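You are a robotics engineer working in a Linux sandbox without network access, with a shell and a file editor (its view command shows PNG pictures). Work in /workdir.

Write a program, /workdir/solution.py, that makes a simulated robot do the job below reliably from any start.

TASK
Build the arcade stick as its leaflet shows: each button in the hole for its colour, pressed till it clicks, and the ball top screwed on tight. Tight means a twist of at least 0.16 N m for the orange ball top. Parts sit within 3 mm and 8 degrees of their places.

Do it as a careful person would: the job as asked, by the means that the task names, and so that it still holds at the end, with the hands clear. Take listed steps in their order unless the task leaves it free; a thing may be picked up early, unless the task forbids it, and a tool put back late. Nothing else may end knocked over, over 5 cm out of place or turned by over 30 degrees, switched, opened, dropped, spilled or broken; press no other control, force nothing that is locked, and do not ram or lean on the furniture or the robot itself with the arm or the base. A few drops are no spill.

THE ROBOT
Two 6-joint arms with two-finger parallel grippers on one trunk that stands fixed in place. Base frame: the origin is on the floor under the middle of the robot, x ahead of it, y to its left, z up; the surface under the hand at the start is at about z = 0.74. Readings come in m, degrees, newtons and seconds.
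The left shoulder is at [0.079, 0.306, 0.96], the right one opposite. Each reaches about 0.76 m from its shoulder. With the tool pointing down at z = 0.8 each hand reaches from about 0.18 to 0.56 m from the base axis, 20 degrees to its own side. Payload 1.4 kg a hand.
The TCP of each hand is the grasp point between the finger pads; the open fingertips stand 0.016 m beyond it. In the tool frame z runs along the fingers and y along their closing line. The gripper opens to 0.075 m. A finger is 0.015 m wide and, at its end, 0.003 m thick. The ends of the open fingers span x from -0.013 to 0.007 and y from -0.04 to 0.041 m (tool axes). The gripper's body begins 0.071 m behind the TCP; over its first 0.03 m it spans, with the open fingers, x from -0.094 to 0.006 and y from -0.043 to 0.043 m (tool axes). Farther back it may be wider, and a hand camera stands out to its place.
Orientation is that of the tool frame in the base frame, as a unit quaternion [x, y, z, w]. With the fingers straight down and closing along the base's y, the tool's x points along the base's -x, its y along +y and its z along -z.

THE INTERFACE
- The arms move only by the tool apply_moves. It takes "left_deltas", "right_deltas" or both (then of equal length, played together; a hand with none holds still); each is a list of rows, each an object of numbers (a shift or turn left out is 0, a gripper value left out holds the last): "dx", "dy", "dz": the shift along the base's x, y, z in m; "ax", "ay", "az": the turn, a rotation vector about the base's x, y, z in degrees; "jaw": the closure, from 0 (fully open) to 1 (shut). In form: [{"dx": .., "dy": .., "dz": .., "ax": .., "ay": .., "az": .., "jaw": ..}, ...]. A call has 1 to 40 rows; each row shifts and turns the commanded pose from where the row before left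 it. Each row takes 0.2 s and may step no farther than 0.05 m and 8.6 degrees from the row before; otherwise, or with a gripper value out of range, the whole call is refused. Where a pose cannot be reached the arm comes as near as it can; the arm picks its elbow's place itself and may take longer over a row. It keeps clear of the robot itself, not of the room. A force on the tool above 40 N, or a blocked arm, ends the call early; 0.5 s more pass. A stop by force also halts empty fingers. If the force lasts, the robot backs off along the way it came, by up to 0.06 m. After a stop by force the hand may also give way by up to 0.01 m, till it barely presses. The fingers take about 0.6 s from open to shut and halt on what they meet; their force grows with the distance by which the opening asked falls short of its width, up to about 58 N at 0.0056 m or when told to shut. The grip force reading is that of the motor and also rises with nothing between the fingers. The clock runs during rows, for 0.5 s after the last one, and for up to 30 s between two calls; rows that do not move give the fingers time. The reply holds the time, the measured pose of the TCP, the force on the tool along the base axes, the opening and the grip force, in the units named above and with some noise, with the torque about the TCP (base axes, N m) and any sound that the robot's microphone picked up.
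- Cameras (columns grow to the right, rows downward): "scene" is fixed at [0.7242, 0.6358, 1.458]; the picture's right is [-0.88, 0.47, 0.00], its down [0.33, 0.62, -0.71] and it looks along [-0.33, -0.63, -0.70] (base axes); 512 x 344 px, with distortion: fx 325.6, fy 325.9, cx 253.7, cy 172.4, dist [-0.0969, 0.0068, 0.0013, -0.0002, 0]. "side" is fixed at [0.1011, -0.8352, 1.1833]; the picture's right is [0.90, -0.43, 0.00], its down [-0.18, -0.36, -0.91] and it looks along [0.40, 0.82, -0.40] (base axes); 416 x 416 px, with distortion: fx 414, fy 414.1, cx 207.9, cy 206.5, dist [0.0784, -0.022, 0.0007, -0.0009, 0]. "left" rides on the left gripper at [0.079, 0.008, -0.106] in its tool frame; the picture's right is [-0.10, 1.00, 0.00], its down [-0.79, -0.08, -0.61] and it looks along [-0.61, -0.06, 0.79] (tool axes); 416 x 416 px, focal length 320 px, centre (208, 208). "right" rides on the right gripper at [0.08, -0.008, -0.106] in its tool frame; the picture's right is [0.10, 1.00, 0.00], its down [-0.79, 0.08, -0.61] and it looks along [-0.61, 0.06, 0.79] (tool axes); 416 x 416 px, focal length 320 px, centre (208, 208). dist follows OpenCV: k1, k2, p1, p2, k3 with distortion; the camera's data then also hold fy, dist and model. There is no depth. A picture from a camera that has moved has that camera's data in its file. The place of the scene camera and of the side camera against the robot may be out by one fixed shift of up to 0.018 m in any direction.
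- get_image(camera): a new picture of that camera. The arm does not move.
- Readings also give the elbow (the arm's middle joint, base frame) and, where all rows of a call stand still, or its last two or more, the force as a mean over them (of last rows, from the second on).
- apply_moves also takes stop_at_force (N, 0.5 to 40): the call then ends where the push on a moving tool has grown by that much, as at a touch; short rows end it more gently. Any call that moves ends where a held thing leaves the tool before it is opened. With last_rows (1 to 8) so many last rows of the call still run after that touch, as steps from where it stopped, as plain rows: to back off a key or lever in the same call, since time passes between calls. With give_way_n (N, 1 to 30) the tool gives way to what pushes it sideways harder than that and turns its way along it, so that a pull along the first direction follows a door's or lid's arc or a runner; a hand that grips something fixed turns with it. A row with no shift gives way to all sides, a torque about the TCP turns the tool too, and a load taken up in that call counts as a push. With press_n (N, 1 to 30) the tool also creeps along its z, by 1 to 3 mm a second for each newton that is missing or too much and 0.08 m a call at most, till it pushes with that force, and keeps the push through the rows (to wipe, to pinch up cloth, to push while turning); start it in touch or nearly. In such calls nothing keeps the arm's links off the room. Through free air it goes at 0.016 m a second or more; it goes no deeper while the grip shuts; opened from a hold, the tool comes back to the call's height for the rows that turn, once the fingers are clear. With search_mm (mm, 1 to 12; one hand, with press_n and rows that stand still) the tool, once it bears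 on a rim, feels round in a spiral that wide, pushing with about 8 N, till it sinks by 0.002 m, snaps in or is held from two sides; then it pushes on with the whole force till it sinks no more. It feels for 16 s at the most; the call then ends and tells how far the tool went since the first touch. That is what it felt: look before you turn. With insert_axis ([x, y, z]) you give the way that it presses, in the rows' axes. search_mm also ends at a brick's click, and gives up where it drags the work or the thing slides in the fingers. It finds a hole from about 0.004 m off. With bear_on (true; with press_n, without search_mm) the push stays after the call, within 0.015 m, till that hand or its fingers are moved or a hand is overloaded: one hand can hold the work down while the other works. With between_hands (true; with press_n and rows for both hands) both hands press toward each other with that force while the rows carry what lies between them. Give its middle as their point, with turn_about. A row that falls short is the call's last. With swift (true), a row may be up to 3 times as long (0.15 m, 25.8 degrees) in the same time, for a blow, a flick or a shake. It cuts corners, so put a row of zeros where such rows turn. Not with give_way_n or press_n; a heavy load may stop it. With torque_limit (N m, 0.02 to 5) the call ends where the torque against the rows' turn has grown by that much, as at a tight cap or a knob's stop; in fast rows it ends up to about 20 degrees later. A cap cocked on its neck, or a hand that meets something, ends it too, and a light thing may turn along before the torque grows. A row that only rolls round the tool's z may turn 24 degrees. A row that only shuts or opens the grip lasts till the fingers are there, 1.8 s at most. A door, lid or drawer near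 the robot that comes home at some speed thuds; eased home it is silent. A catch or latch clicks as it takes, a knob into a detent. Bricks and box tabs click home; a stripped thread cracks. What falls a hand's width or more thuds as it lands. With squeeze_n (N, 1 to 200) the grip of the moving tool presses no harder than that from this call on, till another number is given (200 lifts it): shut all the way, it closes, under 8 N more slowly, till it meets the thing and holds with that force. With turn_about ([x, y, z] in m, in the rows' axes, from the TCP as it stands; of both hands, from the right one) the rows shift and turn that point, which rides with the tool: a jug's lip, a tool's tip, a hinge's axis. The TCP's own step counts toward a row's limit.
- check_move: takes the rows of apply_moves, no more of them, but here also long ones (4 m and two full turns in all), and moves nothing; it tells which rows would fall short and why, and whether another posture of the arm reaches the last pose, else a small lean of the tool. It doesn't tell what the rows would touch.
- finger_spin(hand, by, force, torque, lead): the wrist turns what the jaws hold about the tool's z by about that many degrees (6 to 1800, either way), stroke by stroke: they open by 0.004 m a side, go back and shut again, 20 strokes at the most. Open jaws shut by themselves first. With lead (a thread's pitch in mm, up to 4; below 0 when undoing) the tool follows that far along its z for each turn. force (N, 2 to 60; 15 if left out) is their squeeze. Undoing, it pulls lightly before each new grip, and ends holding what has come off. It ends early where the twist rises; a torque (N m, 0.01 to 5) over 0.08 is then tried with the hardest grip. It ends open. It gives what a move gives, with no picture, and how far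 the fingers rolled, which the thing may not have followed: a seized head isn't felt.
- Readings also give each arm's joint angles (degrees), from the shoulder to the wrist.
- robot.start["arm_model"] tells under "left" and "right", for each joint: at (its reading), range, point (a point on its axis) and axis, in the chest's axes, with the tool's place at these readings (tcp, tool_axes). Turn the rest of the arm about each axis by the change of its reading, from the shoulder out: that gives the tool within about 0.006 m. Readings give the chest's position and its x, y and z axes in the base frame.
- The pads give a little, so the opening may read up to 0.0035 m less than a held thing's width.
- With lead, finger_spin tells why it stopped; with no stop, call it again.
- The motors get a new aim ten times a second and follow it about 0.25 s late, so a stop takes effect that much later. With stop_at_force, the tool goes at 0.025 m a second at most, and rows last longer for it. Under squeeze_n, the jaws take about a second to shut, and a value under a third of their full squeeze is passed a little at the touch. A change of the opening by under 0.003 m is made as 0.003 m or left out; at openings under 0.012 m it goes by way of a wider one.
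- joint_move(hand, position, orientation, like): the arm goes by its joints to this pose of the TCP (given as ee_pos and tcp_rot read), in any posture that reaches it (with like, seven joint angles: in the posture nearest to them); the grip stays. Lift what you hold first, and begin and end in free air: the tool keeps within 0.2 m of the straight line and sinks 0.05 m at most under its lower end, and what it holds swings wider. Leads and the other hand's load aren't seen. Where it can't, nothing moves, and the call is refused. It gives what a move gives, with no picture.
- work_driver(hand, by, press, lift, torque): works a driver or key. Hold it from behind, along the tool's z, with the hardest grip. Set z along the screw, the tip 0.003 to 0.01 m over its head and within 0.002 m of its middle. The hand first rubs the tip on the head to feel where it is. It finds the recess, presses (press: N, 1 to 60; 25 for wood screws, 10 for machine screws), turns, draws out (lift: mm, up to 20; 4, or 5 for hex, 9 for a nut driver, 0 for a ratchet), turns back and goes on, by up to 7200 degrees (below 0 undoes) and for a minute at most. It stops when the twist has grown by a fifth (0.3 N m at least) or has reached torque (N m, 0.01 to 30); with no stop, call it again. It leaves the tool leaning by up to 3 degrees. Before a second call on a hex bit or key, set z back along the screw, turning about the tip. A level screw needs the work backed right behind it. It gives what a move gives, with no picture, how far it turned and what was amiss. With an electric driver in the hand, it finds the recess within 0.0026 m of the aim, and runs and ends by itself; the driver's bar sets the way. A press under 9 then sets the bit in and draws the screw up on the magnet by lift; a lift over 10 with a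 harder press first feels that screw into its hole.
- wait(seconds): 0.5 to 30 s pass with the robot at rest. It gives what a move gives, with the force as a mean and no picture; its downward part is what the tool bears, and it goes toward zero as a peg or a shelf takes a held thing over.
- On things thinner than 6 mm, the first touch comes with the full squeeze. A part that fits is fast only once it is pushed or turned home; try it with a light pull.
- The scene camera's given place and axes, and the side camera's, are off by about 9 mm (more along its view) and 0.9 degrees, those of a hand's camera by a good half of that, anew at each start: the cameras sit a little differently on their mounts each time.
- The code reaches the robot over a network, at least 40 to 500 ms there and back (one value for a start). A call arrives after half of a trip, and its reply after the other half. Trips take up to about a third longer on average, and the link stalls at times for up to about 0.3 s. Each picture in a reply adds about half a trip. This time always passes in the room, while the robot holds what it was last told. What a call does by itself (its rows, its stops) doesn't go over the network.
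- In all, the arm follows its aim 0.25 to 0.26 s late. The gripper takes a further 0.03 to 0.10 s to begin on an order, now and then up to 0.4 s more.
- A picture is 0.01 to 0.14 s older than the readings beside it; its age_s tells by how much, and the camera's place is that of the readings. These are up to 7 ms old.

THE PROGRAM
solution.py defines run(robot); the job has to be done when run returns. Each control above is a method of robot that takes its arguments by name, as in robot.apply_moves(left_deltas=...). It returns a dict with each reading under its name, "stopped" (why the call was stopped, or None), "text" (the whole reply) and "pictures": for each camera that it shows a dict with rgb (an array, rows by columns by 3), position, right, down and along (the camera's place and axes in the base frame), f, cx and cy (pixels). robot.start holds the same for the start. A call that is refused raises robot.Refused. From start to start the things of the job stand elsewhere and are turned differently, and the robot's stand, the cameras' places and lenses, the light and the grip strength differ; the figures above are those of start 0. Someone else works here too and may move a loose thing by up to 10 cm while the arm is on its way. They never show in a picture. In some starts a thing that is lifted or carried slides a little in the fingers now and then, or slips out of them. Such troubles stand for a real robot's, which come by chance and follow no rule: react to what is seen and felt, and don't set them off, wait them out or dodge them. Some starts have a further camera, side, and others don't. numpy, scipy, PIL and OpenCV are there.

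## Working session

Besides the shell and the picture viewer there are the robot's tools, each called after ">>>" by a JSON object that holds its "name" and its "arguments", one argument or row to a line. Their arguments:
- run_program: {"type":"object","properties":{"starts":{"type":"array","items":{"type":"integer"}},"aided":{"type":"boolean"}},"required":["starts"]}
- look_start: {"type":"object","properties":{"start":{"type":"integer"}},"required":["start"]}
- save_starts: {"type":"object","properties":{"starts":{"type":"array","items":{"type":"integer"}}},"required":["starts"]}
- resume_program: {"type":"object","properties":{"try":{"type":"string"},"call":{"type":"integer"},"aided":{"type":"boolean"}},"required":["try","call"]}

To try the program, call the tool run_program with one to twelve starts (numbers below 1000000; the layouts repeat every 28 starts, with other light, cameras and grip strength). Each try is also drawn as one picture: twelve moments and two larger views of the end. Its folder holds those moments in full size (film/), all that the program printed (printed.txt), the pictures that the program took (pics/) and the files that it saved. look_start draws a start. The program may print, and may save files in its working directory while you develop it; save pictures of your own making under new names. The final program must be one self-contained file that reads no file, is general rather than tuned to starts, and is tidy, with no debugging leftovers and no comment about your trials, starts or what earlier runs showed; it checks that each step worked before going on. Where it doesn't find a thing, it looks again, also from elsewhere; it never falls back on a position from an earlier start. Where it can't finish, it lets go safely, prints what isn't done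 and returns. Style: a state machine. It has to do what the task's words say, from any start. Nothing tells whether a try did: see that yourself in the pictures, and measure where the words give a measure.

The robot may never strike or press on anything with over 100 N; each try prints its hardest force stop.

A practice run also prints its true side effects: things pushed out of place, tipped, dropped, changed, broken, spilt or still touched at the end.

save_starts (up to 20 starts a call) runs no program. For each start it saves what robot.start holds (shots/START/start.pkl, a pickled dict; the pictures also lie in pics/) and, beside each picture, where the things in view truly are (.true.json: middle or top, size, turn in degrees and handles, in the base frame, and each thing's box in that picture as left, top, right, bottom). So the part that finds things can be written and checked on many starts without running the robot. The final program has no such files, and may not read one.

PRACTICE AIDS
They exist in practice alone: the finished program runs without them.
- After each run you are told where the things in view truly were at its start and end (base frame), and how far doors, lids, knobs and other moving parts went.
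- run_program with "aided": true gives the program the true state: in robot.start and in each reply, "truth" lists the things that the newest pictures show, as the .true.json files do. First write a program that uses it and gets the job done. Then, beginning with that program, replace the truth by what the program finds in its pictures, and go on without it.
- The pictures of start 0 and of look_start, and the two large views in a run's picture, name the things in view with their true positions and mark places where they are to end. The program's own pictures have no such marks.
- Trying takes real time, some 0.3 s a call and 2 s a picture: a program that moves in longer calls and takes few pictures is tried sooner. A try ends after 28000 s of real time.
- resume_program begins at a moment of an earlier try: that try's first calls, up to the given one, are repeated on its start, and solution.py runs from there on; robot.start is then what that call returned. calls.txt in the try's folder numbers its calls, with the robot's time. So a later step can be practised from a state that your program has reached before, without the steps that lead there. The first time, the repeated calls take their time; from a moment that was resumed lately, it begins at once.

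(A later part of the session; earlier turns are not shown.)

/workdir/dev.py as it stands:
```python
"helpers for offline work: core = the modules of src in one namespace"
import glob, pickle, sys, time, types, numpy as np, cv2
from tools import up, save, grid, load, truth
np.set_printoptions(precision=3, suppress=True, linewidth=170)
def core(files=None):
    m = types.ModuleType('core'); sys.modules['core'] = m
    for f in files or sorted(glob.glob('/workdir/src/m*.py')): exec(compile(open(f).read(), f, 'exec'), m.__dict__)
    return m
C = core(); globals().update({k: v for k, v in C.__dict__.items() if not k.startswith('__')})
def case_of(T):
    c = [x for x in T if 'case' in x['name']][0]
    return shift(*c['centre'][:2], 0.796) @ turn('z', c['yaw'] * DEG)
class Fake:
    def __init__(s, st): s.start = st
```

>>> {"name": "run_program", "arguments": {
  "starts": [281,282,283,284,285,286,287,288],
  "aided": true
}}

```text
start 281: the program ran to its end; ended at 2684 s after 1087 calls; force stops 0; side effects: none; picture: runs/062_start281/film.png
truly, at the start (base frame, m): grey arcade stick case middle [0.45, -0.03, 0.789], turned -4.0 degrees; black shaft cover middle [0.453, 0.129, 0.755], turned -38.0 degrees; white dust washer middle [0.639, 0.304, 0.755], turned -85.0 degrees; wooden palm rest middle [0.576, 0.457, 0.748], turned -25.0 degrees; red arcade button middle [0.743, -0.131, 0.756], turned 16.0 degrees; yellow arcade button middle [0.292, 0.315, 0.756], turned -137.0 degrees; green arcade button middle [0.699, -0.284, 0.756], turned 48.0 degrees; blue arcade button middle [0.632, -0.176, 0.756], turned -20.0 degrees; green arcade button middle [0.487, 0.255, 0.756], turned -144.0 degrees; blue arcade button middle [0.214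, -0.074, 0.756], turned 49.0 degrees; red arcade button middle [0.438, -0.211, 0.756], turned 159.0 degrees; yellow arcade button middle [0.314, 0.138, 0.756], turned -124.0 degrees; small white arcade button middle [0.546, -0.236, 0.756], turned 80.0 degrees; small purple arcade button middle [0.383, 0.118, 0.756], turned 53.0 degrees; orange ball top middle [0.531, 0.155, 0.756], turned -87.0 degrees; black pickup middle [0.48, -0.44, 0.757], turned -90.0 degrees
truly, at the end (base frame, m): grey arcade stick case middle [0.45, -0.03, 0.789], turned -4.0 degrees; black shaft cover middle [0.513, 0.141, 0.747], turned 24.0 degrees; white dust washer middle [0.639, 0.304, 0.755], turned -85.0 degrees; wooden palm rest middle [0.576, 0.457, 0.748], turned -25.0 degrees; red arcade button middle [0.526, -0.043, 0.791], turned 36.0 degrees; yellow arcade button middle [0.566, -0.054, 0.791], turned -116.0 degrees; green arcade button middle [0.443, -0.05, 0.791], turned 79.0 degrees; blue arcade button middle [0.569, -0.012, 0.791], turned -17.0 degrees; green arcade button middle [0.529, -0.001, 0.791], turned -171.0 degrees; blue arcade button middle [0.485, -0.04, 0.791], turned 37.0 degrees; red arcade button middle [0.446, -0.008, 0.791], turned -27.0 degrees; yellow arcade button middle [0.488, 0.002, 0.791], turned -125.0 degrees; small white arcade button middle [0.33, 0.055, 0.791], turned 53.0 degrees; small purple arcade button middle [0.395, 0.051, 0.791], turned -28.0 degrees; orange ball top middle [0.531, 0.155, 0.756], turned -87.0 degrees; silver pickup middle [0.48, -0.515, 0.757], turned -90.0 degrees
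Setback: the red button is not where it was seen.
DROP red button 177 [ 0.42 -0.25  0.86]
Setback: the right arm dropped.
DROP blue button 356 [ 0.27 -0.06  0.87]
Setback: the right arm dropped.
DROP shaft cover 500 [0.38 0.02 0.89]
Setback: the left arm dropped.
Setback: the shaft cover is out of reach.
Setback: the shaft cover is not where it was seen.
Setback: the shaft cover is not where it was seen.
Setback: the shaft cover is out of reach.
Setback: the shaft cover is not where it was seen.
Setback: the shaft cover is not where it was seen.
Setback: the shaft cover is out of reach.
Setback: the shaft cover is not where it was seen.
Setback: the shaft cover is not to be seen.
Setback: the shaft cover is not where it was seen.
Setback: the shaft cover is out of reach.
Setback: the shaft cover is not where it was seen.
Not done: shaft cover, dust washer, ball top, palm rest.
calls 1085 clock 2683 real 1081 MB [250] setbacks {2: 2, 7: 1, 10: 13} off: ['shaft cover 226/90', 'dust washer 423/0', 'ball top 255/0', 'palm rest 579/0']; worst of the rest 1.0 []

start 282: the program ran to its end; ended at 5120 s after 2193 calls; force stops 0; side effects: none; picture: runs/062_start282/film.png
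truly, at the start (base frame, m): grey arcade stick case middle [0.465, 0.02, 0.789], turned -90.0 degrees; black shaft cover middle [0.665, 0.272, 0.755], turned 22.0 degrees; white dust washer middle [0.514, 0.26, 0.755], turned -88.0 degrees; wooden palm rest middle [0.483, 0.377, 0.748], turned 2.0 degrees; red arcade button middle [0.335, -0.277, 0.756], turned 42.0 degrees; yellow arcade button middle [0.368, 0.486, 0.756], turned -35.0 degrees; green arcade button middle [0.396, -0.327, 0.756], turned 10.0 degrees; blue arcade button middle [0.515, -0.33, 0.756], turned 41.0 degrees; green arcade button middle [0.331, 0.221, 0.756], turned -71.0 degrees; blue arcade button middle [0.581, -0.225, 0.756], turned -51.0 degrees; red arcade button middle [0.525, -0.212, 0.756], turned 92.0 degrees; yellow arcade button middle [0.316, 0.35, 0.756], turned 179.0 degrees; small white arcade button middle [0.285, -0.033, 0.756], turned 20.0 degrees; small purple arcade button middle [0.319, 0.04, 0.756], turned 37.0 degrees; orange ball top middle [0.619, -0.097, 0.756], turned 27.0 degrees; black pickup middle [0.43, -0.44, 0.757], turned -90.0 degrees
truly, at the end (base frame, m): grey arcade stick case middle [0.465, 0.02, 0.789], turned -90.0 degrees; black shaft cover middle [0.48, 0.115, 0.811], turned 115.0 degrees; white dust washer middle [0.479, 0.115, 0.797], turned -79.0 degrees; wooden palm rest middle [0.428, 0.123, 0.808], turned -63.0 degrees; red arcade button middle [0.457, -0.057, 0.791], turned 6.0 degrees; yellow arcade button middle [0.449, -0.098, 0.791], turned -111.0 degrees; green arcade button middle [0.499, -0.057, 0.791], turned -48.0 degrees; blue arcade button middle [0.457, -0.016, 0.791], turned -67.0 degrees; green arcade button middle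 [0.445, 0.025, 0.791], turned -47.0 degrees; blue arcade button middle [0.491, -0.098, 0.791], turned 126.0 degrees; red arcade button middle [0.487, 0.025, 0.791], turned 118.0 degrees; yellow arcade button middle [0.499, -0.016, 0.791], turned 103.0 degrees; small white arcade button middle [0.542, 0.145, 0.791], turned 128.0 degrees; small purple arcade button middle [0.542, 0.08, 0.791], turned -124.0 degrees; orange ball top middle [0.48, 0.115, 0.845], turned 123.0 degrees; silver pickup middle [0.43, -0.515, 0.757], turned -90.0 degrees
Setback: the white button is not where it was seen.
DROP blue button 294 [ 0.47 -0.04  0.89]
Setback: the right arm dropped.
Setback: the blue button is not to be seen.
Setback: the blue button is not to be seen.
Setback: the blue button is not to be seen.
Setback: the blue button is not where it was seen.
Setback: the blue button is not where it was seen.
Setback: the blue button is not to be seen.
Setback: the blue button is not to be seen.
DROP red button 1057 [ 0.39 -0.21  0.87]
Setback: the right arm dropped.
DROP shaft cover 1142 [0.6  0.21 0.85]
Setback: the left arm dropped.
DROP dust washer 1205 [0.5  0.24 0.83]
Setback: the left arm dropped.
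DROP ball top 1299 [ 0.36 -0.05  0.86]
Setback: the left arm dropped.
DROP palm rest 1437 [0.4  0.07 0.92]
Setback: the left arm dropped.
Setback: the palm rest is not where it was seen.
Setback: the palm rest is not where it was seen.
Setback: the palm rest is not to be seen.
Setback: the palm rest is out of reach.
Setback: the palm rest is out of reach.
Setback: the palm rest is out of reach.
Setback: the palm rest is out of reach.
Setback: the palm rest is not where it was seen.
Setback: the palm rest is out of reach.
Setback: the palm rest is not to be seen.
Setback: the palm rest is out of reach.
Setback: the palm rest is not to be seen.
Not done: palm rest.
calls 2191 clock 5120 real 1806 MB [333] setbacks {0: 1, 7: 8, 8: 1, 10: 1, 11: 1, 12: 1, 13: 13} off: ['palm rest 110/5']; worst of the rest 1.0 [[123.0], [123.0], [123.0]]

start 283: the program ran to its end; ended at 3122 s after 1237 calls; force stops 0; side effects: none; picture: runs/062_start283/film.png
truly, at the start (base frame, m): grey arcade stick case middle [0.465, -0.111, 0.789], turned -87.0 degrees; black shaft cover middle [0.392, 0.258, 0.755], turned -46.0 degrees; white dust washer middle [0.58, 0.165, 0.755], turned -91.0 degrees; wooden palm rest middle [0.424, 0.346, 0.748], turned 157.0 degrees; red arcade button middle [0.562, -0.352, 0.756], turned -134.0 degrees; yellow arcade button middle [0.309, -0.05, 0.756], turned -178.0 degrees; green arcade button middle [0.383, -0.392, 0.756], turned 171.0 degrees; blue arcade button middle [0.248, -0.11, 0.756], turned 20.0 degrees; green arcade button middle [0.682, 0.251, 0.756], turned 10.0 degrees; blue arcade button middle [0.304, -0.175, 0.756], turned -168.0 degrees; red arcade button middle [0.426, -0.317, 0.756], turned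 73.0 degrees; yellow arcade button middle [0.661, 0.105, 0.756], turned 85.0 degrees; small white arcade button middle [0.623, -0.194, 0.756], turned -52.0 degrees; small purple arcade button middle [0.209, 0.091, 0.756], turned -44.0 degrees; orange ball top middle [0.352, 0.128, 0.756], turned -116.0 degrees; black pickup middle [0.43, -0.54, 0.757], turned -90.0 degrees
truly, at the end (base frame, m): grey arcade stick case middle [0.465, -0.111, 0.789], turned -87.0 degrees; black shaft cover middle [0.392, 0.258, 0.755], turned -46.0 degrees; white dust washer middle [0.58, 0.165, 0.755], turned -91.0 degrees; wooden palm rest middle [0.424, 0.346, 0.748], turned 157.0 degrees; red arcade button middle [0.562, -0.352, 0.756], turned -134.0 degrees; yellow arcade button middle [0.309, -0.05, 0.756], turned -178.0 degrees; green arcade button middle [0.383, -0.392, 0.756], turned 171.0 degrees; blue arcade button middle [0.248, -0.11, 0.756], turned 20.0 degrees; green arcade button middle [0.682, 0.251, 0.756], turned 10.0 degrees; blue arcade button middle [0.304, -0.175, 0.756], turned -168.0 degrees; red arcade button middle [0.426, -0.317, 0.756], turned 73.0 degrees; yellow arcade button middle [0.661, 0.105, 0.756], turned 85.0 degrees; small white arcade button middle [0.288, 0.036, 0.753], turned -55.0 degrees; small purple arcade button middle [0.209, 0.091, 0.756], turned -44.0 degrees; orange ball top middle [0.352, 0.128, 0.756], turned -116.0 degrees; black pickup middle [0.43, -0.54, 0.757], turned -90.0 degrees
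DROP white button 112 [ 0.56 -0.03  0.86]
Setback: the right arm dropped.
Setback: the white button is not to be seen.
Setback: the white button is not to be seen.
Setback: the white button is not to be seen.
Setback: the white button is not where it was seen.
Setback: the white button is not to be seen.
Setback: the white button is not to be seen.
Setback: the white button is not to be seen.
Setback: the white button is not to be seen.
Setback: the white button is not to be seen.
Setback: the white button is not to be seen.
Setback: the white button is not to be seen.
Setback: the white button is not where it was seen.
Not done: white button, purple button, red button, yellow button, green button, blue button, green button, blue button, red button, yellow button, shaft cover, dust washer, ball top, palm rest.
calls 1235 clock 3121 real 1194 MB [306] setbacks {0: 13} off: ['white button 251/83', 'purple button 359/0', 'red button 223/0', 'yellow button 217/0', 'green button 241/0', 'blue button 203/0', 'green button 294/0', 'blue button 161/0', 'red button 138/0', 'yellow button 234/0', 'shaft cover 291/0', 'dust washer 213/0', 'ball top 209/0', 'palm rest 465/0']; worst of the rest 0.0 []

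start 284: the program ran to its end; ended at 2014 s after 817 calls; force stops 0; side effects: none; picture: runs/062_start284/film.png
truly, at the start (base frame, m): grey arcade stick case middle [0.368, -0.118, 0.789], turned 33.0 degrees; black shaft cover middle [0.446, 0.185, 0.755], turned -31.0 degrees; white dust washer middle [0.583, 0.175, 0.755], turned -90.0 degrees; wooden palm rest middle [0.316, 0.347, 0.748], turned 3.0 degrees; red arcade button middle [0.624, -0.299, 0.756], turned 53.0 degrees; yellow arcade button middle [0.649, 0.146, 0.756], turned 172.0 degrees; green arcade button middle [0.521, -0.362, 0.756], turned -68.0 degrees; blue arcade button middle [0.303, -0.376, 0.756], turned 128.0 degrees; green arcade button middle [0.505, 0.318, 0.756], turned -54.0 degrees; blue arcade button middle [0.427, -0.353, 0.756], turned 79.0 degrees; red arcade button middle [0.633, -0.152, 0.756], turned 35.0 degrees; yellow arcade button middle [0.433, 0.121, 0.756], turned -143.0 degrees; small white arcade button middle [0.369, -0.319, 0.756], turned -41.0 degrees; small purple arcade button middle [0.371, 0.085, 0.756], turned 139.0 degrees; orange ball top middle [0.185, 0.118, 0.756], turned 81.0 degrees; black pickup middle [0.43, -0.54, 0.757], turned -90.0 degrees
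truly, at the end (base frame, m): grey arcade stick case middle [0.368, -0.118, 0.789], turned 33.0 degrees; black shaft cover middle [0.28, -0.157, 0.811], turned 38.0 degrees; white dust washer middle [0.28, -0.157, 0.797], turned -163.0 degrees; wooden palm rest middle [0.407, -0.181, 0.804], turned 32.0 degrees; red arcade button middle [0.437, -0.084, 0.791], turned 131.0 degrees; yellow arcade button middle [0.476, -0.068, 0.791], turned 160.0 degrees; green arcade button middle [0.414, -0.048, 0.791], turned -20.0 degrees; blue arcade button middle [0.402, -0.106, 0.791], turned 152.0 degrees; green arcade button middle [0.374, -0.138, 0.791], turned -107.0 degrees; blue arcade button middle [0.453, -0.033, 0.791], turned -152.0 degrees; red arcade button middle [0.352, -0.103, 0.791], turned 62.0 degrees; yellow arcade button middle [0.38, -0.07, 0.791], turned -67.0 degrees; small white arcade button middle [0.221, -0.121, 0.791], turned -61.0 degrees; small purple arcade button middle [0.276, -0.086, 0.791], turned 78.0 degrees; orange ball top middle [0.28, -0.157, 0.845], turned 72.0 degrees; black pickup middle [0.43, -0.54, 0.757], turned -90.0 degrees
DROP white button 109 [ 0.34 -0.26  0.9 ]
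Setback: the right arm dropped.
DROP blue button 291 [ 0.47 -0.22  0.86]
Setback: the right arm dropped.
Setback: the blue button is not where it was seen.
DROP ball top 570 [0.24 0.05 0.83]
Setback: the right arm dropped.
DROP palm rest 733 [ 0.38 -0.05  0.9 ]
Setback: the right arm dropped.
The arcade stick is built.
calls 815 clock 2013 real 848 MB [197] setbacks {0: 1, 5: 1, 7: 1, 12: 1, 13: 1} off: []; worst of the rest 1.7 [[73.0], [72.0], [72.0]]

start 285: the program ran to its end; ended at 2713 s after 1141 calls; force stops 0; side effects: none; picture: runs/062_start285/film.png
truly, at the start (base frame, m): grey arcade stick case middle [0.465, -0.13, 0.789], turned -90.0 degrees; black shaft cover middle [0.417, 0.072, 0.755], turned 178.0 degrees; white dust washer middle [0.567, 0.138, 0.755], turned -95.0 degrees; wooden palm rest middle [0.593, 0.346, 0.748], turned -98.0 degrees; red arcade button middle [0.43, -0.358, 0.756], turned 122.0 degrees; yellow arcade button middle [0.633, -0.161, 0.756], turned 18.0 degrees; green arcade button middle [0.632, -0.223, 0.756], turned -170.0 degrees; blue arcade button middle [0.291, -0.268, 0.756], turned -74.0 degrees; green arcade button middle [0.264, -0.09, 0.756], turned -45.0 degrees; blue arcade button middle [0.522, -0.388, 0.756], turned 48.0 degrees; red arcade button middle [0.506, -0.499, 0.756], turned -110.0 degrees; yellow arcade button middle [0.376, 0.13, 0.756], turned 86.0 degrees; small white arcade button middle [0.447, -0.413, 0.756], turned 8.0 degrees; small purple arcade button middle [0.623, 0.012, 0.756], turned -25.0 degrees; orange ball top middle [0.247, 0.048, 0.756], turned 55.0 degrees; black pickup middle [0.43, -0.59, 0.757], turned -90.0 degrees
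truly, at the end (base frame, m): grey arcade stick case middle [0.465, -0.13, 0.789], turned -90.0 degrees; black shaft cover middle [0.417, 0.072, 0.755], turned 178.0 degrees; white dust washer middle [0.567, 0.138, 0.755], turned -95.0 degrees; wooden palm rest middle [0.593, 0.346, 0.748], turned -98.0 degrees; red arcade button middle [0.43, -0.358, 0.756], turned 122.0 degrees; yellow arcade button middle [0.633, -0.161, 0.756], turned 18.0 degrees; green arcade button middle [0.632, -0.223, 0.756], turned -170.0 degrees; blue arcade button middle [0.291, -0.268, 0.756], turned -74.0 degrees; green arcade button middle [0.264, -0.09, 0.756], turned -45.0 degrees; blue arcade button middle [0.522, -0.388, 0.756], turned 48.0 degrees; red arcade button middle [0.506, -0.499, 0.756], turned -110.0 degrees; yellow arcade button middle [0.376, 0.13, 0.756], turned 86.0 degrees; small white arcade button middle [0.498, -0.3, 0.753], turned 22.0 degrees; small purple arcade button middle [0.623, 0.012, 0.756], turned -25.0 degrees; orange ball top middle [0.247, 0.048, 0.756], turned 55.0 degrees; black pickup middle [0.43, -0.59, 0.757], turned -90.0 degrees
DROP white button 112 [ 0.52 -0.29  0.88]
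Setback: the right arm dropped.
Setback: the white button is not where it was seen.
Setback: the white button is not to be seen.
Setback: the white button is not to be seen.
Setback: the white button is not to be seen.
Setback: the white button is not to be seen.
Setback: the white button is not to be seen.
Setback: the white button is not to be seen.
Setback: the white button is not to be seen.
Setback: the white button is not to be seen.
Setback: the white button is not where it was seen.
Setback: the white button is not to be seen.
Setback: the white button is not to be seen.
Not done: white button, purple button, red button, yellow button, green button, blue button, green button, blue button, red button, yellow button, shaft cover, dust washer, ball top, palm rest.
calls 1139 clock 2712 real 1117 MB [291] setbacks {0: 13} off: ['white button 301/83', 'purple button 121/0', 'red button 242/0', 'yellow button 139/0', 'green button 139/0', 'blue button 148/0', 'green button 188/0', 'blue button 198/0', 'red button 157/0', 'yellow button 207/0', 'shaft cover 136/0', 'dust washer 198/0', 'ball top 263/0', 'palm rest 520/0']; worst of the rest 0.0 []

start 286: the program ran to its end; ended at 2365 s after 915 calls; force stops 0; side effects: none; picture: runs/062_start286/film.png
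truly, at the start (base frame, m): grey arcade stick case middle [0.454, -0.122, 0.789], turned -91.0 degrees; black shaft cover middle [0.644, 0.017, 0.755], turned 180.0 degrees; white dust washer middle [0.586, 0.187, 0.755], turned -93.0 degrees; wooden palm rest middle [0.304, 0.296, 0.748], turned 19.0 degrees; red arcade button middle [0.249, -0.067, 0.756], turned 76.0 degrees; yellow arcade button middle [0.54, 0.353, 0.756], turned -49.0 degrees; green arcade button middle [0.532, -0.393, 0.756], turned -41.0 degrees; blue arcade button middle [0.416, -0.358, 0.756], turned 90.0 degrees; green arcade button middle [0.341, 0.135, 0.756], turned -162.0 degrees; blue arcade button middle [0.243, -0.403, 0.756], turned 153.0 degrees; red arcade button middle [0.265, -0.312, 0.756], turned 96.0 degrees; yellow arcade button middle [0.354, 0.074, 0.756], turned -28.0 degrees; small white arcade button middle [0.606, -0.259, 0.756], turned 171.0 degrees; small purple arcade button middle [0.44, 0.125, 0.756], turned -180.0 degrees; orange ball top middle [0.643, 0.242, 0.756], turned 123.0 degrees; black pickup middle [0.43, -0.54, 0.757], turned -90.0 degrees
truly, at the end (base frame, m): grey arcade stick case middle [0.454, -0.121, 0.789], turned -91.0 degrees; white dust washer middle [0.469, -0.027, 0.797], turned -104.0 degrees; wooden palm rest middle [0.38, -0.12, 0.804], turned -91.0 degrees; red arcade button middle [0.476, -0.117, 0.791], turned 50.0 degrees; yellow arcade button middle [0.436, -0.239, 0.791], turned -129.0 degrees; green arcade button middle [0.487, -0.199, 0.791], turned -45.0 degrees; blue arcade button middle [0.478, -0.24, 0.791], turned 131.0 degrees; green arcade button middle [0.434, -0.116, 0.791], turned 74.0 degrees; blue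 arcade button middle [0.445, -0.157, 0.791], turned -175.0 degrees; red arcade button middle [0.445, -0.198, 0.791], turned 110.0 degrees; yellow arcade button middle [0.487, -0.158, 0.791], turned -172.0 degrees; small white arcade button middle [0.533, 0.002, 0.791], turned -164.0 degrees; small purple arcade button middle [0.532, -0.063, 0.791], turned 158.0 degrees; orange ball top middle [0.47, -0.027, 0.845], turned 92.0 degrees; black pickup middle [0.43, -0.54, 0.757], turned -90.0 degrees; silver pickup middle [0.43, -0.615, 0.757], turned -90.0 degrees
DROP yellow button 186 [ 0.39 -0.01  0.87]
Setback: the right arm dropped.
DROP green button 319 [0.41 0.02 0.86]
Setback: the right arm dropped.
DROP shaft cover 483 [0.41 0.06 0.87]
Setback: the right arm dropped.
DROP dust washer 564 [0.51 0.07 0.87]
Setback: the left arm dropped.
Setback: the fingers have missed the dust washer.
Setback: the fingers have missed the dust washer.
The arcade stick is built.
calls 913 clock 2364 real 997 MB [215] setbacks {3: 1, 6: 1, 10: 1, 11: 3} off: []; worst of the rest 1.8 [[92.0], [92.0]]

start 287: the program ran to its end; ended at 2391 s after 950 calls; force stops 0; side effects: none; picture: runs/062_start287/film.png
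truly, at the start (base frame, m): grey arcade stick case middle [0.465, -0.03, 0.789], turned -90.0 degrees; black shaft cover middle [0.58, 0.318, 0.747], turned -166.0 degrees; white dust washer middle [0.616, 0.241, 0.755], turned -81.0 degrees; wooden palm rest middle [0.282, 0.257, 0.748], turned -86.0 degrees; red arcade button middle [0.307, -0.122, 0.756], turned 150.0 degrees; yellow arcade button middle [0.295, 0.08, 0.756], turned -13.0 degrees; green arcade button middle [0.572, -0.258, 0.756], turned -62.0 degrees; blue arcade button middle [0.361, -0.346, 0.756], turned -136.0 degrees; green arcade button middle [0.505, 0.358, 0.756], turned -104.0 degrees; blue arcade button middle [0.632, -0.165, 0.756], turned 131.0 degrees; red arcade button middle [0.48, -0.36, 0.756], turned 30.0 degrees; yellow arcade button middle [0.427, 0.403, 0.756], turned -173.0 degrees; small white arcade button middle [0.394, -0.26, 0.756], turned 23.0 degrees; small purple arcade button middle [0.637, -0.092, 0.756], turned -64.0 degrees; orange ball top middle [0.61, -0.009, 0.756], turned -3.0 degrees; lever parts board middle [0.588, 0.237, 0.747], turned -81.0 degrees
truly, at the end (base frame, m): grey arcade stick case middle [0.428, -0.022, 0.789], turned -76.0 degrees; black shaft cover middle [0.419, 0.074, 0.811], turned 105.0 degrees; white dust washer middle [0.42, 0.074, 0.797], turned 79.0 degrees; wooden palm rest middle [0.356, -0.04, 0.804], turned -76.0 degrees; red arcade button middle [0.448, -0.012, 0.791], turned 161.0 degrees; yellow arcade button middle [0.469, -0.049, 0.791], turned -154.0 degrees; green arcade button middle [0.48, -0.088, 0.791], turned -12.0 degrees; blue arcade button middle [0.429, -0.059, 0.791], turned -144.0 degrees; green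 arcade button middle [0.407, -0.022, 0.791], turned 129.0 degrees; blue arcade button middle [0.482, -0.13, 0.791], turned 97.0 degrees; red arcade button middle [0.439, -0.099, 0.791], turned 8.0 degrees; yellow arcade button middle [0.441, -0.141, 0.791], turned 135.0 degrees; small white arcade button middle [0.471, 0.118, 0.791], turned 67.0 degrees; small purple arcade button middle [0.487, 0.055, 0.791], turned -38.0 degrees; orange ball top middle [0.419, 0.074, 0.845], turned 135.0 degrees; black pickup middle [0.43, -0.49, 0.757], turned -90.0 degrees
DROP yellow button 192 [0.29 0.05 0.85]
Setback: the right arm dropped.
DROP blue button 283 [ 0.59 -0.16  0.85]
Setback: the right arm dropped.
DROP shaft cover 519 [0.42 0.04 0.89]
Setback: the left arm dropped.
DROP ball top 611 [0.57 0.01 0.83]
Setback: the left arm dropped.
Setback: the fingers have missed the shaft.
Setback: the ball top does not go in.
Setback: the ball top does not go in.
The arcade stick is built.
calls 948 clock 2391 real 1086 MB [215] setbacks {3: 1, 5: 1, 10: 1, 12: 4} off: []; worst of the rest 1.6 [[139.0], [135.0], [135.0]]

start 288: the program ran to its end; ended at 6492 s after 2289 calls; force stops 0; side effects: none; picture: runs/062_start288/film.png
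truly, at the start (base frame, m): grey arcade stick case middle [0.465, -0.08, 0.789], turned -90.0 degrees; black shaft cover middle [0.65, 0.166, 0.755], turned -39.0 degrees; white dust washer middle [0.583, 0.175, 0.755], turned -90.0 degrees; wooden palm rest middle [0.551, 0.367, 0.748], turned 103.0 degrees; red arcade button middle [0.356, -0.381, 0.756], turned 122.0 degrees; yellow arcade button middle [0.248, -0.046, 0.756], turned -74.0 degrees; green arcade button middle [0.431, -0.368, 0.756], turned 29.0 degrees; blue arcade button middle [0.566, -0.296, 0.756], turned 177.0 degrees; green arcade button middle [0.433, 0.115, 0.756], turned -35.0 degrees; blue arcade button middle [0.298, -0.29, 0.756], turned 154.0 degrees; red arcade button middle [0.362, -0.285, 0.756], turned 75.0 degrees; yellow arcade button middle [0.22, 0.034, 0.756], turned -51.0 degrees; small white arcade button middle [0.629, -0.234, 0.756], turned -142.0 degrees; small purple arcade button middle [0.407, 0.261, 0.756], turned 116.0 degrees; orange ball top middle [0.634, -0.154, 0.756], turned -95.0 degrees; black pickup middle [0.43, -0.54, 0.757], turned -90.0 degrees
truly, at the end (base frame, m): grey arcade stick case middle [0.451, -0.096, 0.789], turned -89.0 degrees; black shaft cover middle [0.463, -0.001, 0.811], turned -51.0 degrees; white dust washer middle [0.462, -0.002, 0.797], turned -129.0 degrees; wooden palm rest middle [0.376, -0.097, 0.804], turned -89.0 degrees; red arcade button middle [0.444, -0.174, 0.791], turned 56.0 degrees; yellow arcade button middle [0.485, -0.132, 0.791], turned -158.0 degrees; green arcade button middle [0.486, -0.173, 0.791], turned 84.0 degrees; blue arcade button middle [0.479, -0.214, 0.791], turned -67.0 degrees; green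 arcade button middle [0.43, -0.092, 0.791], turned -82.0 degrees; blue arcade button middle [0.443, -0.133, 0.791], turned 121.0 degrees; red arcade button middle [0.297, -0.078, 0.756], turned 133.0 degrees; yellow arcade button middle [0.437, -0.215, 0.791], turned 78.0 degrees; small white arcade button middle [0.525, 0.03, 0.791], turned -111.0 degrees; small purple arcade button middle [0.526, -0.035, 0.791], turned 90.0 degrees; orange ball top middle [0.464, -0.001, 0.845], turned -78.0 degrees; black pickup middle [0.43, -0.54, 0.757], turned -90.0 degrees
DROP red button 162 [ 0.45 -0.17  0.87]
Setback: the right arm dropped.
Setback: the red button is not to be seen.
Setback: the red button is not to be seen.
Setback: the red button is not to be seen.
Setback: the red button is not where it was seen.
Setback: the red button is not to be seen.
Setback: the red button is not to be seen.
Setback: the red button is not where it was seen.
Setback: the red button is not to be seen.
Setback: the red button is not where it was seen.
Setback: the red button is not to be seen.
DROP yellow button 1420 [ 0.45 -0.19  0.87]
Setback: the right arm dropped.
Setback: the yellow button cannot be made out in the fingers.
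Setback: the yellow button cannot be made out in the fingers.
Setback: the yellow button is not where it was seen.
Setback: the yellow button is not where it was seen.
DROP dust washer 1706 [0.45 0.06 0.89]
Setback: the left arm dropped.
Setback: the fingers have missed the shaft.
Setback: the dust washer is not where it was seen.
Setback: the dust washer is not to be seen.
DROP ball top 1941 [ 0.53 -0.04  0.87]
Setback: the right arm dropped.
Setback: the ball top is out of reach.
DROP palm rest 2217 [0.47 0.08 0.91]
Setback: the left arm dropped.
The arcade stick is built.
calls 2287 clock 6490 real 2102 MB [328] setbacks {2: 1, 8: 10, 9: 5, 11: 4, 12: 2, 13: 1} off: ['red button 88/0']; worst of the rest 2.7 [[-80.0], [-78.0]]
```

```bash
cd /workdir && cat wrap.py lg.py; ls runs/062_start283 | head; ls runs/062_start283/pics | wc -l; ls *.py | tr '\n' ' '
```

```text
import pickle, time, traceback, io, os
np.set_printoptions(precision=2, suppress=True, linewidth=170)
mm = lambda d: (np.array(d) * 1e3).round(1)
class Logged:
    def __init__(s, robot): s.r = robot; s.start = robot.start; s.Refused = robot.Refused; s.log = [('start', None, robot.start)]; s.off = 0
    def __getattr__(s, n):
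        def f(**k):
            try: r = getattr(s.r, n)(**k)
            except s.Refused as e: s.log.append((n, k, {'text': 'REFUSED ' + str(e)})); raise
            s.log.append((n, k, dict(r, pictures={c: {a: b for a, b in p.items() if a != 'rgb'} for c, p in r.get('pictures', {}).items()}))); return r
        return f
    def n(s): return len(s.log) - 1 + s.off
    def dump(s): pickle.dump(s.log, open('log.pkl', 'wb'))
def name_of(t):
    n = t['name']
    return n.replace('small ', '').replace('arcade ', '') if 'button' in n else next((k for k in ('shaft cover', 'dust washer', 'ball top', 'palm rest') if k in n), None)
SHARED = STEPS + [BIG_BUTTON, SMALL_BUTTON, COVER, WASHER, BALL, REST, BIG_BUTTON.head, SMALL_BUTTON.head, BOARD]
class Pk(pickle.Pickler):
    def persistent_id(s, o):
        if isinstance(o, Link): return 'link'
        if isinstance(o, type) and o.__module__ == Link.__module__: return o.__name__
        if isinstance(o, (Step, Shape)): return next(k for k, x in enumerate(SHARED) if x is o)
class Up(pickle.Unpickler):
    def persistent_load(s, k): return s.link if k == 'link' else globals()[k] if isinstance(k, str) else SHARED[k]
def freeze(o): f = io.BytesIO(); Pk(f).dump(o); return f.getvalue()
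def thaw(b, link): u = Up(io.BytesIO(b)); u.link = link; return u.load()
FITS, TRACE, SNAPS = [], [], {}
def note(*a): TRACE.append('%d %s' % (ROBOT.n(), ' '.join(map(str, a))))
_look = Hand.look
def look(s): v = _look(s); v.n = ROBOT.n(); return v
Hand.look = look
_fit_part = fit_part
def fit_part(view, shape, guess, draws=30, blur=np.zeros((6, 0))):
    f = _fit_part(view, shape, guess, draws, blur)
    if STATE not in ('take_stock',): FITS.append(dict(i=getattr(view, 'n', 0), side=view.arm.side, state=STATE, pose=view.pose, tool=view.tool, opening=view.opening, shape=next(k for k, x in enumerate(SHARED) if x is shape), guess=(guess.pose, guess.doubt), blur=blur, draws=draws, fit=f.pose, doubt=f.doubt, seen=f.seen, score=f.score, surprise=f.surprise))
    return f
STATE = ''
_has = has_colour
def has_colour(view, points, colour, bg):
    r = _has(view, points, colour, bg)
    inside = cv2.fillConvexPoly(0 * view.hidden, cv2.convexHull(np.int32(view.project(points))), 1); around = cv2.dilate(inside, np.ones((25, 25))) - inside
    inside, around = (view.rgb[mask > view.hidden] for mask in (inside, around))
    if len(inside) and len(around): logs = np.log(np.median(inside, 0) + 8); note('   colour', colour, r, (logs[::2] - logs[1]).round(2), '%.2f' % (logs.mean() - np.log(np.percentile(around, 30) + 8)))
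    return r
_follow = Arm.follow
def follow(s, path, **k):
    r = _follow(s, path, **k)
    if r and 'torque_limit' in k:
        T = ROBOT.get_image(camera='scene').get('truth') or []
        note('   stop', r[:60], [(t['yaw'], t['foot_top_z'][0]) for t in T if 'ball' in t['name'] or 'case' in t['name']]); YAWS.append([t['yaw'] for t in T if 'ball' in t['name']])
    return r
Arm.follow = follow; YAWS = []
def traced(name):
    f = getattr(Builder, name)
    def g(s):
        global STATE
        STATE = name; n0, t0, k0 = ROBOT.n(), time.time(), len(FITS)
        if name in ('choose', 'secure', 'recover', 'bring', 'plan') or name == 'take_stock':
            d = dict(s.__dict__, views=[]); tr = s.bench.terrain
            if tr is not None:
                if not hasattr(tr, 'key'): tr.key = len(SNAPS); SNAPS['terrain', tr.key] = freeze(tr)
                s.bench.terrain = tr.key
            SNAPS[n0, name] = freeze(d); s.bench.terrain = tr
        out = ''
        try: return f(s)
        except Exception as e: out = 'SETBACK ' + str(e)[:150]; raise
        finally:
            if name == 'plan' and s.transfer and not out: out = '%s cost %.1f lean %.0f %s' % (s.transfer.arm.side, s.transfer.cost, 180 - tilt_of(s.transfer.take) / DEG, 'direct' if s.transfer.spot is None else 'spot')
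            if name == 'choose' and s.bench.steps: out = '=== ' + s.step.name + ' ' + out
            if ROBOT.n() > n0 or out: TRACE.append('%d-%d %s %.0fs %s %s' % (n0, ROBOT.n(), name, time.time() - t0, ' '.join('%.2f/%.1f' % (x['score'], x['surprise']) for x in FITS[k0:][-6:]), out))
    setattr(Builder, name, g)
for n in 'look_around find_case calibrate take_stock choose study plan make_room pick hand_over put_aside bring inspect secure press screw tick_off recover reassess search finish'.split(): traced(n)
def verdict(b):
    T = b.link.call('get_image', camera='scene').get('truth')
    if not T: return 'no truth'
    if 'side' in ROBOT.start['pictures']: T = T + b.link.call('get_image', camera='side')['truth']
    c = next(t for t in T if 'case' in t['name']); case = shift(*c['centre'][:2], 0.796) @ turn('z', c['yaw'] * DEG); bad = []; worst = 0
    for st in STEPS:
        want = st.seat(case)[:3, 3] + st.shape.height / 2 * UP
        L = [(length(t['centre'] - want), t['tilt']) for t in T if name_of(t) == st.name]
        d, tilt = min(L, default=(9, 0))
        if d > 0.0032 or min(tilt, 180 - tilt) > 6: bad.append('%s %.0f/%d' % (st.name, d * 1e3, tilt))
        else: worst = max(worst, d)
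    return 'off: %s; worst of the rest %.1f' % (bad, worst * 1e3)
def run(robot):
    global ROBOT
    R = ROBOT = Logged(robot); t0 = time.time(); b = None
    try:
        b = main(R)
    finally:
        R.dump(); pickle.dump(FITS, open('fits.pkl', 'wb')); pickle.dump(SNAPS, open('snaps.pkl', 'wb')); open('trace.txt', 'w').write('\n'.join(TRACE) + '\n')
def resumed(R, run, call, name):
    S = pickle.load(open(f'/workdir/runs/{run}/snaps.pkl', 'rb')); first = pickle.load(open(f'/workdir/runs/{run}/log.pkl', 'rb'))[0][2]
    now = R.start; R.start = {**first, **now, 'pictures': first['pictures']}; R.log[0] = ('start', None, R.start); R.off = call
    b = Builder.__new__(Builder); link = Link(R); b.__dict__.update(thaw(S[call, name], link))
    if b.bench.terrain is not None: b.bench.terrain = thaw(S['terrain', b.bench.terrain], link); del b.bench.terrain.key; t = b.bench.terrain; t.bounds = np.r_[MAP_CORNER, TABLE] + np.outer([0, 2 * CELL], t.field.shape)
    if b.bench.rack is not None and b.bench.rack.ndim == 1: b.bench.rack = shift(*b.bench.rack)
    for h in b.hands: h.__dict__.setdefault('target', None); h.arm.__dict__.setdefault('gains', np.ones(3))
    return b
def go(b, state):
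    first = b.look_around
    def once(): del b.look_around; return state
    b.look_around = once; b.run()
_print = print
def print(*a):
    if not str(a[0]).startswith('Fitted'): _print(*a)
from dev import *
import json
SHARED = STEPS + [BIG_BUTTON, SMALL_BUTTON, COVER, WASHER, BALL, REST, BIG_BUTTON.head, SMALL_BUTTON.head, BOARD]
def rdir(run):
    run=str(run); return sorted(glob.glob('/workdir/runs/%s*'%run if '_' not in run else '/workdir/runs/'+run))[0]
def log(run): return pickle.load(open(rdir(run)+'/log.pkl','rb'))
def extra(r): return [l.split('; the commanded')[0] for l in r['text'].split('\n') if not l.startswith(('clock','left_','right_','chest')) and 'joints allow' not in l]
import functools,os
@functools.cache
def picmap(run):
    F=sorted((f for f in glob.glob(rdir(run)+'/pics/*.png') if not os.path.basename(f).startswith('000')),key=lambda f:int(os.path.basename(f).split('_')[0]))
    N=[int(l.split()[0]) for l in open(rdir(run)+'/calls.txt') if 'get_image' in l]
    return dict(zip(N[::-1],F[::-1]))
def picture(run,i):
    f=picmap(run)[i]; return dict(json.load(open(f[:-3]+'json')),rgb=cv2.imread(f)[...,::-1].copy())
def pics(run,idx,k=1,crop=None,cols=4,name='v/a.png',gamma=0.7):
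    ims=[]
    for i in idx:
        im=picture(run,i)['rgb']
        if crop: im=im[crop[1]:crop[3],crop[0]:crop[2]]
        im=(255*(up(im,k)/255.).clip(0,1)**gamma).astype(np.uint8); cv2.putText(im,str(i),(4,16),0,0.6,(255,255,0),2); ims.append(im)
    save(name,grid(ims,cols))
class FakeArm:
    def __init__(s,m): s.m=m
    def mount(s): return s.m
def fits(run,a=0,b=10**6):
    F=[d for d in pickle.load(open(rdir(run)+'/fits.pkl','rb')) if a<=d['i']<=b]; P={}
    for d in F:
        P.setdefault(d['i'],None); P[d['i']]=P[d['i']] or picture(run,d['i'])
        v=View(P[d['i']]); v.pose=d['pose']; v.opening=d['opening']; v.arm=FakeArm(invert(d['tool'])@d['pose'])
        v.hide((carry(d['tool'],p) for p in hand_pieces(v.opening)),1); d['view']=v; d['shape']=SHARED[d['shape']]
    return F
def draw(v,shape,pose,size=300,txt='',half=None,dots=True):
    P=v.project(carry(pose,shape.hull())).clip(0,415); c=(P.min(0)+P.max(0))/2; half=half or max((P.max(0)-P.min(0)).max()*0.75,12); k=size/2/half
    M=np.array([[k,0,size/2-k*c[0]],[0,k,size/2-k*c[1]]]); im=cv2.warpAffine(v.rgb,M,(size,size),flags=cv2.INTER_CUBIC)
    im=(255*(im/max(np.percentile(im,98),1)).clip(0,1)**0.7).astype(np.uint8)
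    if dots:
      for u in seen_edges(v,shape,pose)[1]: cv2.circle(im,tuple(np.rint((M@np.r_[u,1])*8).astype(int)),8,(255,0,255),-1,shift=3)
    im=np.ascontiguousarray(im[::-1,::-1]); cv2.putText(im,txt,(3,14),0,0.45,(0,255,255),1); return im
def showfits(F,size=220,cols=7,name='v/a.png',**k):
    save(name,grid([draw(d['view'],d['shape'],d['seen'],size,'%d %s s%.2f u%.1f'%(d['i'],d['state'][:4],d['score'],d['surprise']),**k) for d in F],cols))
import io
class Up(pickle.Unpickler):
    def persistent_load(s,k): return s.link if k=='link' else getattr(C,k) if isinstance(k,str) else SHARED[k]
def thaw(b,link): u=Up(io.BytesIO(b)); u.link=link; return u.load()
def snap(run,call):
    "the builder at the last snapshot at or before the call"
    S=pickle.load(open(rdir(run)+'/snaps.pkl','rb')); L=log(run); link=Link(Fake(L[0][2]))
    key=[k for k in S if k[0]!='terrain' and k[0]<=call][-1]
    for x in L[1:key[0]+1]: link.state.update(x[2])
    b=Builder.__new__(Builder); b.__dict__.update(thaw(S[key],link))
    if b.bench.terrain is not None: b.bench.terrain=thaw(S['terrain',b.bench.terrain],link); t=b.bench.terrain; t.bounds=np.r_[MAP_CORNER,TABLE]+np.outer([0,2*CELL],t.field.shape)
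    if b.bench.rack is not None and b.bench.rack.ndim==1: b.bench.rack=shift(*b.bench.rack)
    for h in b.hands:
        h.arm.chain=Chain(L[0][2],h.arm.side); h.arm.__dict__.setdefault('gains',np.ones(3)); h.arm.__dict__.setdefault('picture_offset',np.zeros(3)); h.__dict__.setdefault('target',None); h.arm.__dict__.setdefault('picture_mount',h.arm.given_mount)
    b.L,b.run_name=L,run; return b
def resnap(run,call):
    "a snapshot with the arms calibrated anew"
    S=pickle.load(open(rdir(run)+'/snaps.pkl','rb')); a=snap(run,min(k[0] for k in S if k[1]=='choose')); b=snap(run,call)
    for h,g in zip(a.hands,b.hands):
        h.arm.calibrate(a.bench.case,ROUGH_SPREAD*1e-3); g.arm.errors,g.arm.error_spread=h.arm.errors,h.arm.error_spread
    return b
def view_at(b,i):
    side=b.L[i][1]['camera']
    for x in b.L[1:i]: b.link.state.update(x[2])
    v=View(picture(b.run_name,i),b.hands[SIDES.index(side)].arm); v.n=i; return v
if __name__=='__main__':
    cmd,run,a,b=sys.argv[1],sys.argv[2],int(sys.argv[3]),int(sys.argv[4])
    if cmd=='fits':
        F=fits(run,a,b); best={}
        for d in F:
            if d['i'] not in best or d['score']>best[d['i']]['score']: best[d['i']]=d
        showfits(F if len(F)<=14 else list(best.values())[:28])
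    if cmd=='pics': pics(run,[i for i in range(a,b+1) if i in picmap(run)][:12])
    if cmd=='calls':
        L=log(run); off=int(sys.argv[5]) if len(sys.argv)>5 else 0
        for i in range(a,b+1):
            n,k,r=L[i-off]
            if n=='apply_moves':
                h='left' if 'left_deltas' in k else 'right'; rows=k[h+'_deltas']
                print(i,h[0],len(rows),'d',np.round([1e3*sum(x[c] for x in rows) for c in ('dx','dy','dz')],1),'jaw %.2f'%rows[0]['jaw'] if 'jaw' in rows[0] else '','p',np.round(np.array(r.get(h+'_ee_pos',0))*1e3,1),'F',r.get(h+'_wrist_force'),'Tz',r.get(h+'_ft_torque',[0]*3)[2],'w %.1f'%(1e3*r.get(h+'_gripper_width',0)),*extra(r))
            else: print(i,n,*extra(r)[:1]*(n!='get_image'))
calls.txt
film
film.png
fits.pkl
log.pkl
pics
printed.txt
snaps.pkl
solution.py
trace.txt
1116
dev.py e10.py e11.py e12.py e13.py e14.py e15.py e16.py e6.py e7.py e8.py e9.py ed.py flip.py g1.py g2.py g3.py g4.py g5.py g6.py g7.py lab.py lg.py lint.py p1.py p2.py p3.py p4.py p5.py solution.py sv.py t1.py t10.py t100.py t101.py t102.py t103.py t104.py t105.py t106.py t107.py t108.py t109.py t11.py t110.py t111.py t112.py t113.py t114.py t115.py t116.py t117.py t118.py t119.py t12.py t120.py t121.py t122.py t123.py t124.py t125.py t126.py t127.py t128.py t129.py t13.py t130.py t131.py t132.py t133.py t134.py t135.py t136.py t137.py t14.py t15.py t16.py t17.py t18.py t19.py t20.py t21.py t22.py t23.py t24.py t25.py t26.py t27.py t28.py t29.py t30.py t31.py t32.py t33.py t34.py t35.py t36.py t37.py t38.py t39.py t40.py t41.py t42.py t43.py t44.py t45.py t46.py t47.py t48.py t49.py t5.py t50.py t51.py t52.py t53.py t54.py t55.py t56.py t57.py t58.py t59.py t6.py t60.py t61.py t62.py t63.py t64.py t65.py t66.py t67.py t68.py t69.py t7.py t70.py t70b.py t70c.py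 t71.py t72.py t72b.py t73.py t74.py t75.py t76.py t77.py t78.py t79.py t8.py t80.py t81.py t82.py t83.py t84.py t85.py t86.py t87.py t88.py t89.py t9.py t90.py t91.py t92.py t93.py t94.py t95.py t96.py t97.py t98.py t99.py tidy1.py tools.py tr.py tt.py wrap.py 
```

```bash
cd /workdir && cat dev.py; grep -v colour runs/062_start283/trace.txt | sed -n 1,60p | cut -c1-220
```

```text
"helpers for offline work: core = the modules of src in one namespace"
import glob, pickle, sys, time, types, numpy as np, cv2
from tools import up, save, grid, load, truth
np.set_printoptions(precision=3, suppress=True, linewidth=170)
def core(files=None):
    m = types.ModuleType('core'); sys.modules['core'] = m
    for f in files or sorted(glob.glob('/workdir/src/m*.py')): exec(compile(open(f).read(), f, 'exec'), m.__dict__)
    return m
C = core(); globals().update({k: v for k, v in C.__dict__.items() if not k.startswith('__')})
def case_of(T):
    c = [x for x in T if 'case' in x['name']][0]
    return shift(*c['centre'][:2], 0.796) @ turn('z', c['yaw'] * DEG)
class Fake:
    def __init__(s, st): s.start = st
0-60 look_around 31s  
60-65 find_case 12s  
65-96 calibrate 35s  
96-96 choose 0s  === white button 
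96-96 plan 1s  right cost 5.7 lean 25 direct
96-110 pick 12s 0.55/0.8 0.68/1.1 
110-112 bring 1s  SETBACK the right arm dropped
112-115 recover 1s  
115-118 reassess 2s  
118-134 search 15s 0.20/5.3 0.24/6.2 0.26/5.9 0.32/5.4 0.27/8.0 -0.06/6.6 
134-192 look_around 32s  
192-197 find_case 4s  
197-212 calibrate 13s  
212-212 choose 0s  === white button SETBACK the white button is not to be seen
212-215 recover 4s  
215-219 reassess 5s  
219-235 search 18s 0.27/3.6 0.11/6.0 0.28/3.2 0.11/5.6 0.33/4.0 0.06/4.3 
235-293 look_around 29s  
293-298 find_case 4s  
298-314 calibrate 14s  
314-314 choose 0s  === white button SETBACK the white button is not to be seen
314-317 recover 4s  
317-320 reassess 3s  
320-327 search 7s 0.55/1.3 0.56/2.2 0.35/1.8 0.66/3.4 0.36/0.6 0.45/4.0 
327-385 look_around 28s  
385-390 find_case 4s  
390-406 calibrate 13s  
406-406 choose 0s  === white button SETBACK the white button is not to be seen
406-409 recover 3s  
409-413 reassess 4s  
413-420 search 6s 0.64/1.3 0.64/2.0 0.57/3.0 0.61/1.6 0.50/0.5 0.51/3.0 
420-420 choose 0s  === white button 
420-420 plan 5s  left cost 14.3 lean 26 direct
420-428 pick 7s 0.25/1.2 SETBACK the white button is not where it was seen
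428-431 recover 1s  
431-435 reassess 4s  
435-450 search 14s 0.23/3.7 0.14/2.6 0.12/1.3 0.19/5.0 0.12/1.7 0.11/1.6 
450-508 look_around 31s  
508-513 find_case 4s  
513-528 calibrate 12s  
528-528 choose 0s  === white button SETBACK the white button is not to be seen
528-531 recover 3s  
531-535 reassess 4s  
535-542 search 7s 0.62/3.4 0.62/3.7 0.44/2.4 0.61/3.0 0.55/0.8 0.55/2.1 
542-599 look_around 27s  
599-604 find_case 4s  
604-620 calibrate 11s  
620-620 choose 0s  === white button SETBACK the white button is not to be seen
620-623 recover 3s  
623-627 reassess 4s  
627-643 search 15s 0.39/2.6 0.12/4.1 0.38/2.5 0.18/2.7 0.28/2.3 0.11/2.1 
643-701 look_around 27s  
701-706 find_case 4s  
706-722 calibrate 12s  
722-722 choose 0s  === white button SETBACK the white button is not to be seen
722-725 recover 3s  
725-729 reassess 4s  
729-745 search 13s 0.09/3.0 0.19/2.4 0.15/1.3 0.12/1.4 0.13/0.7 0.13/1.7 
745-803 look_around 30s  
803-808 find_case 4s  
```

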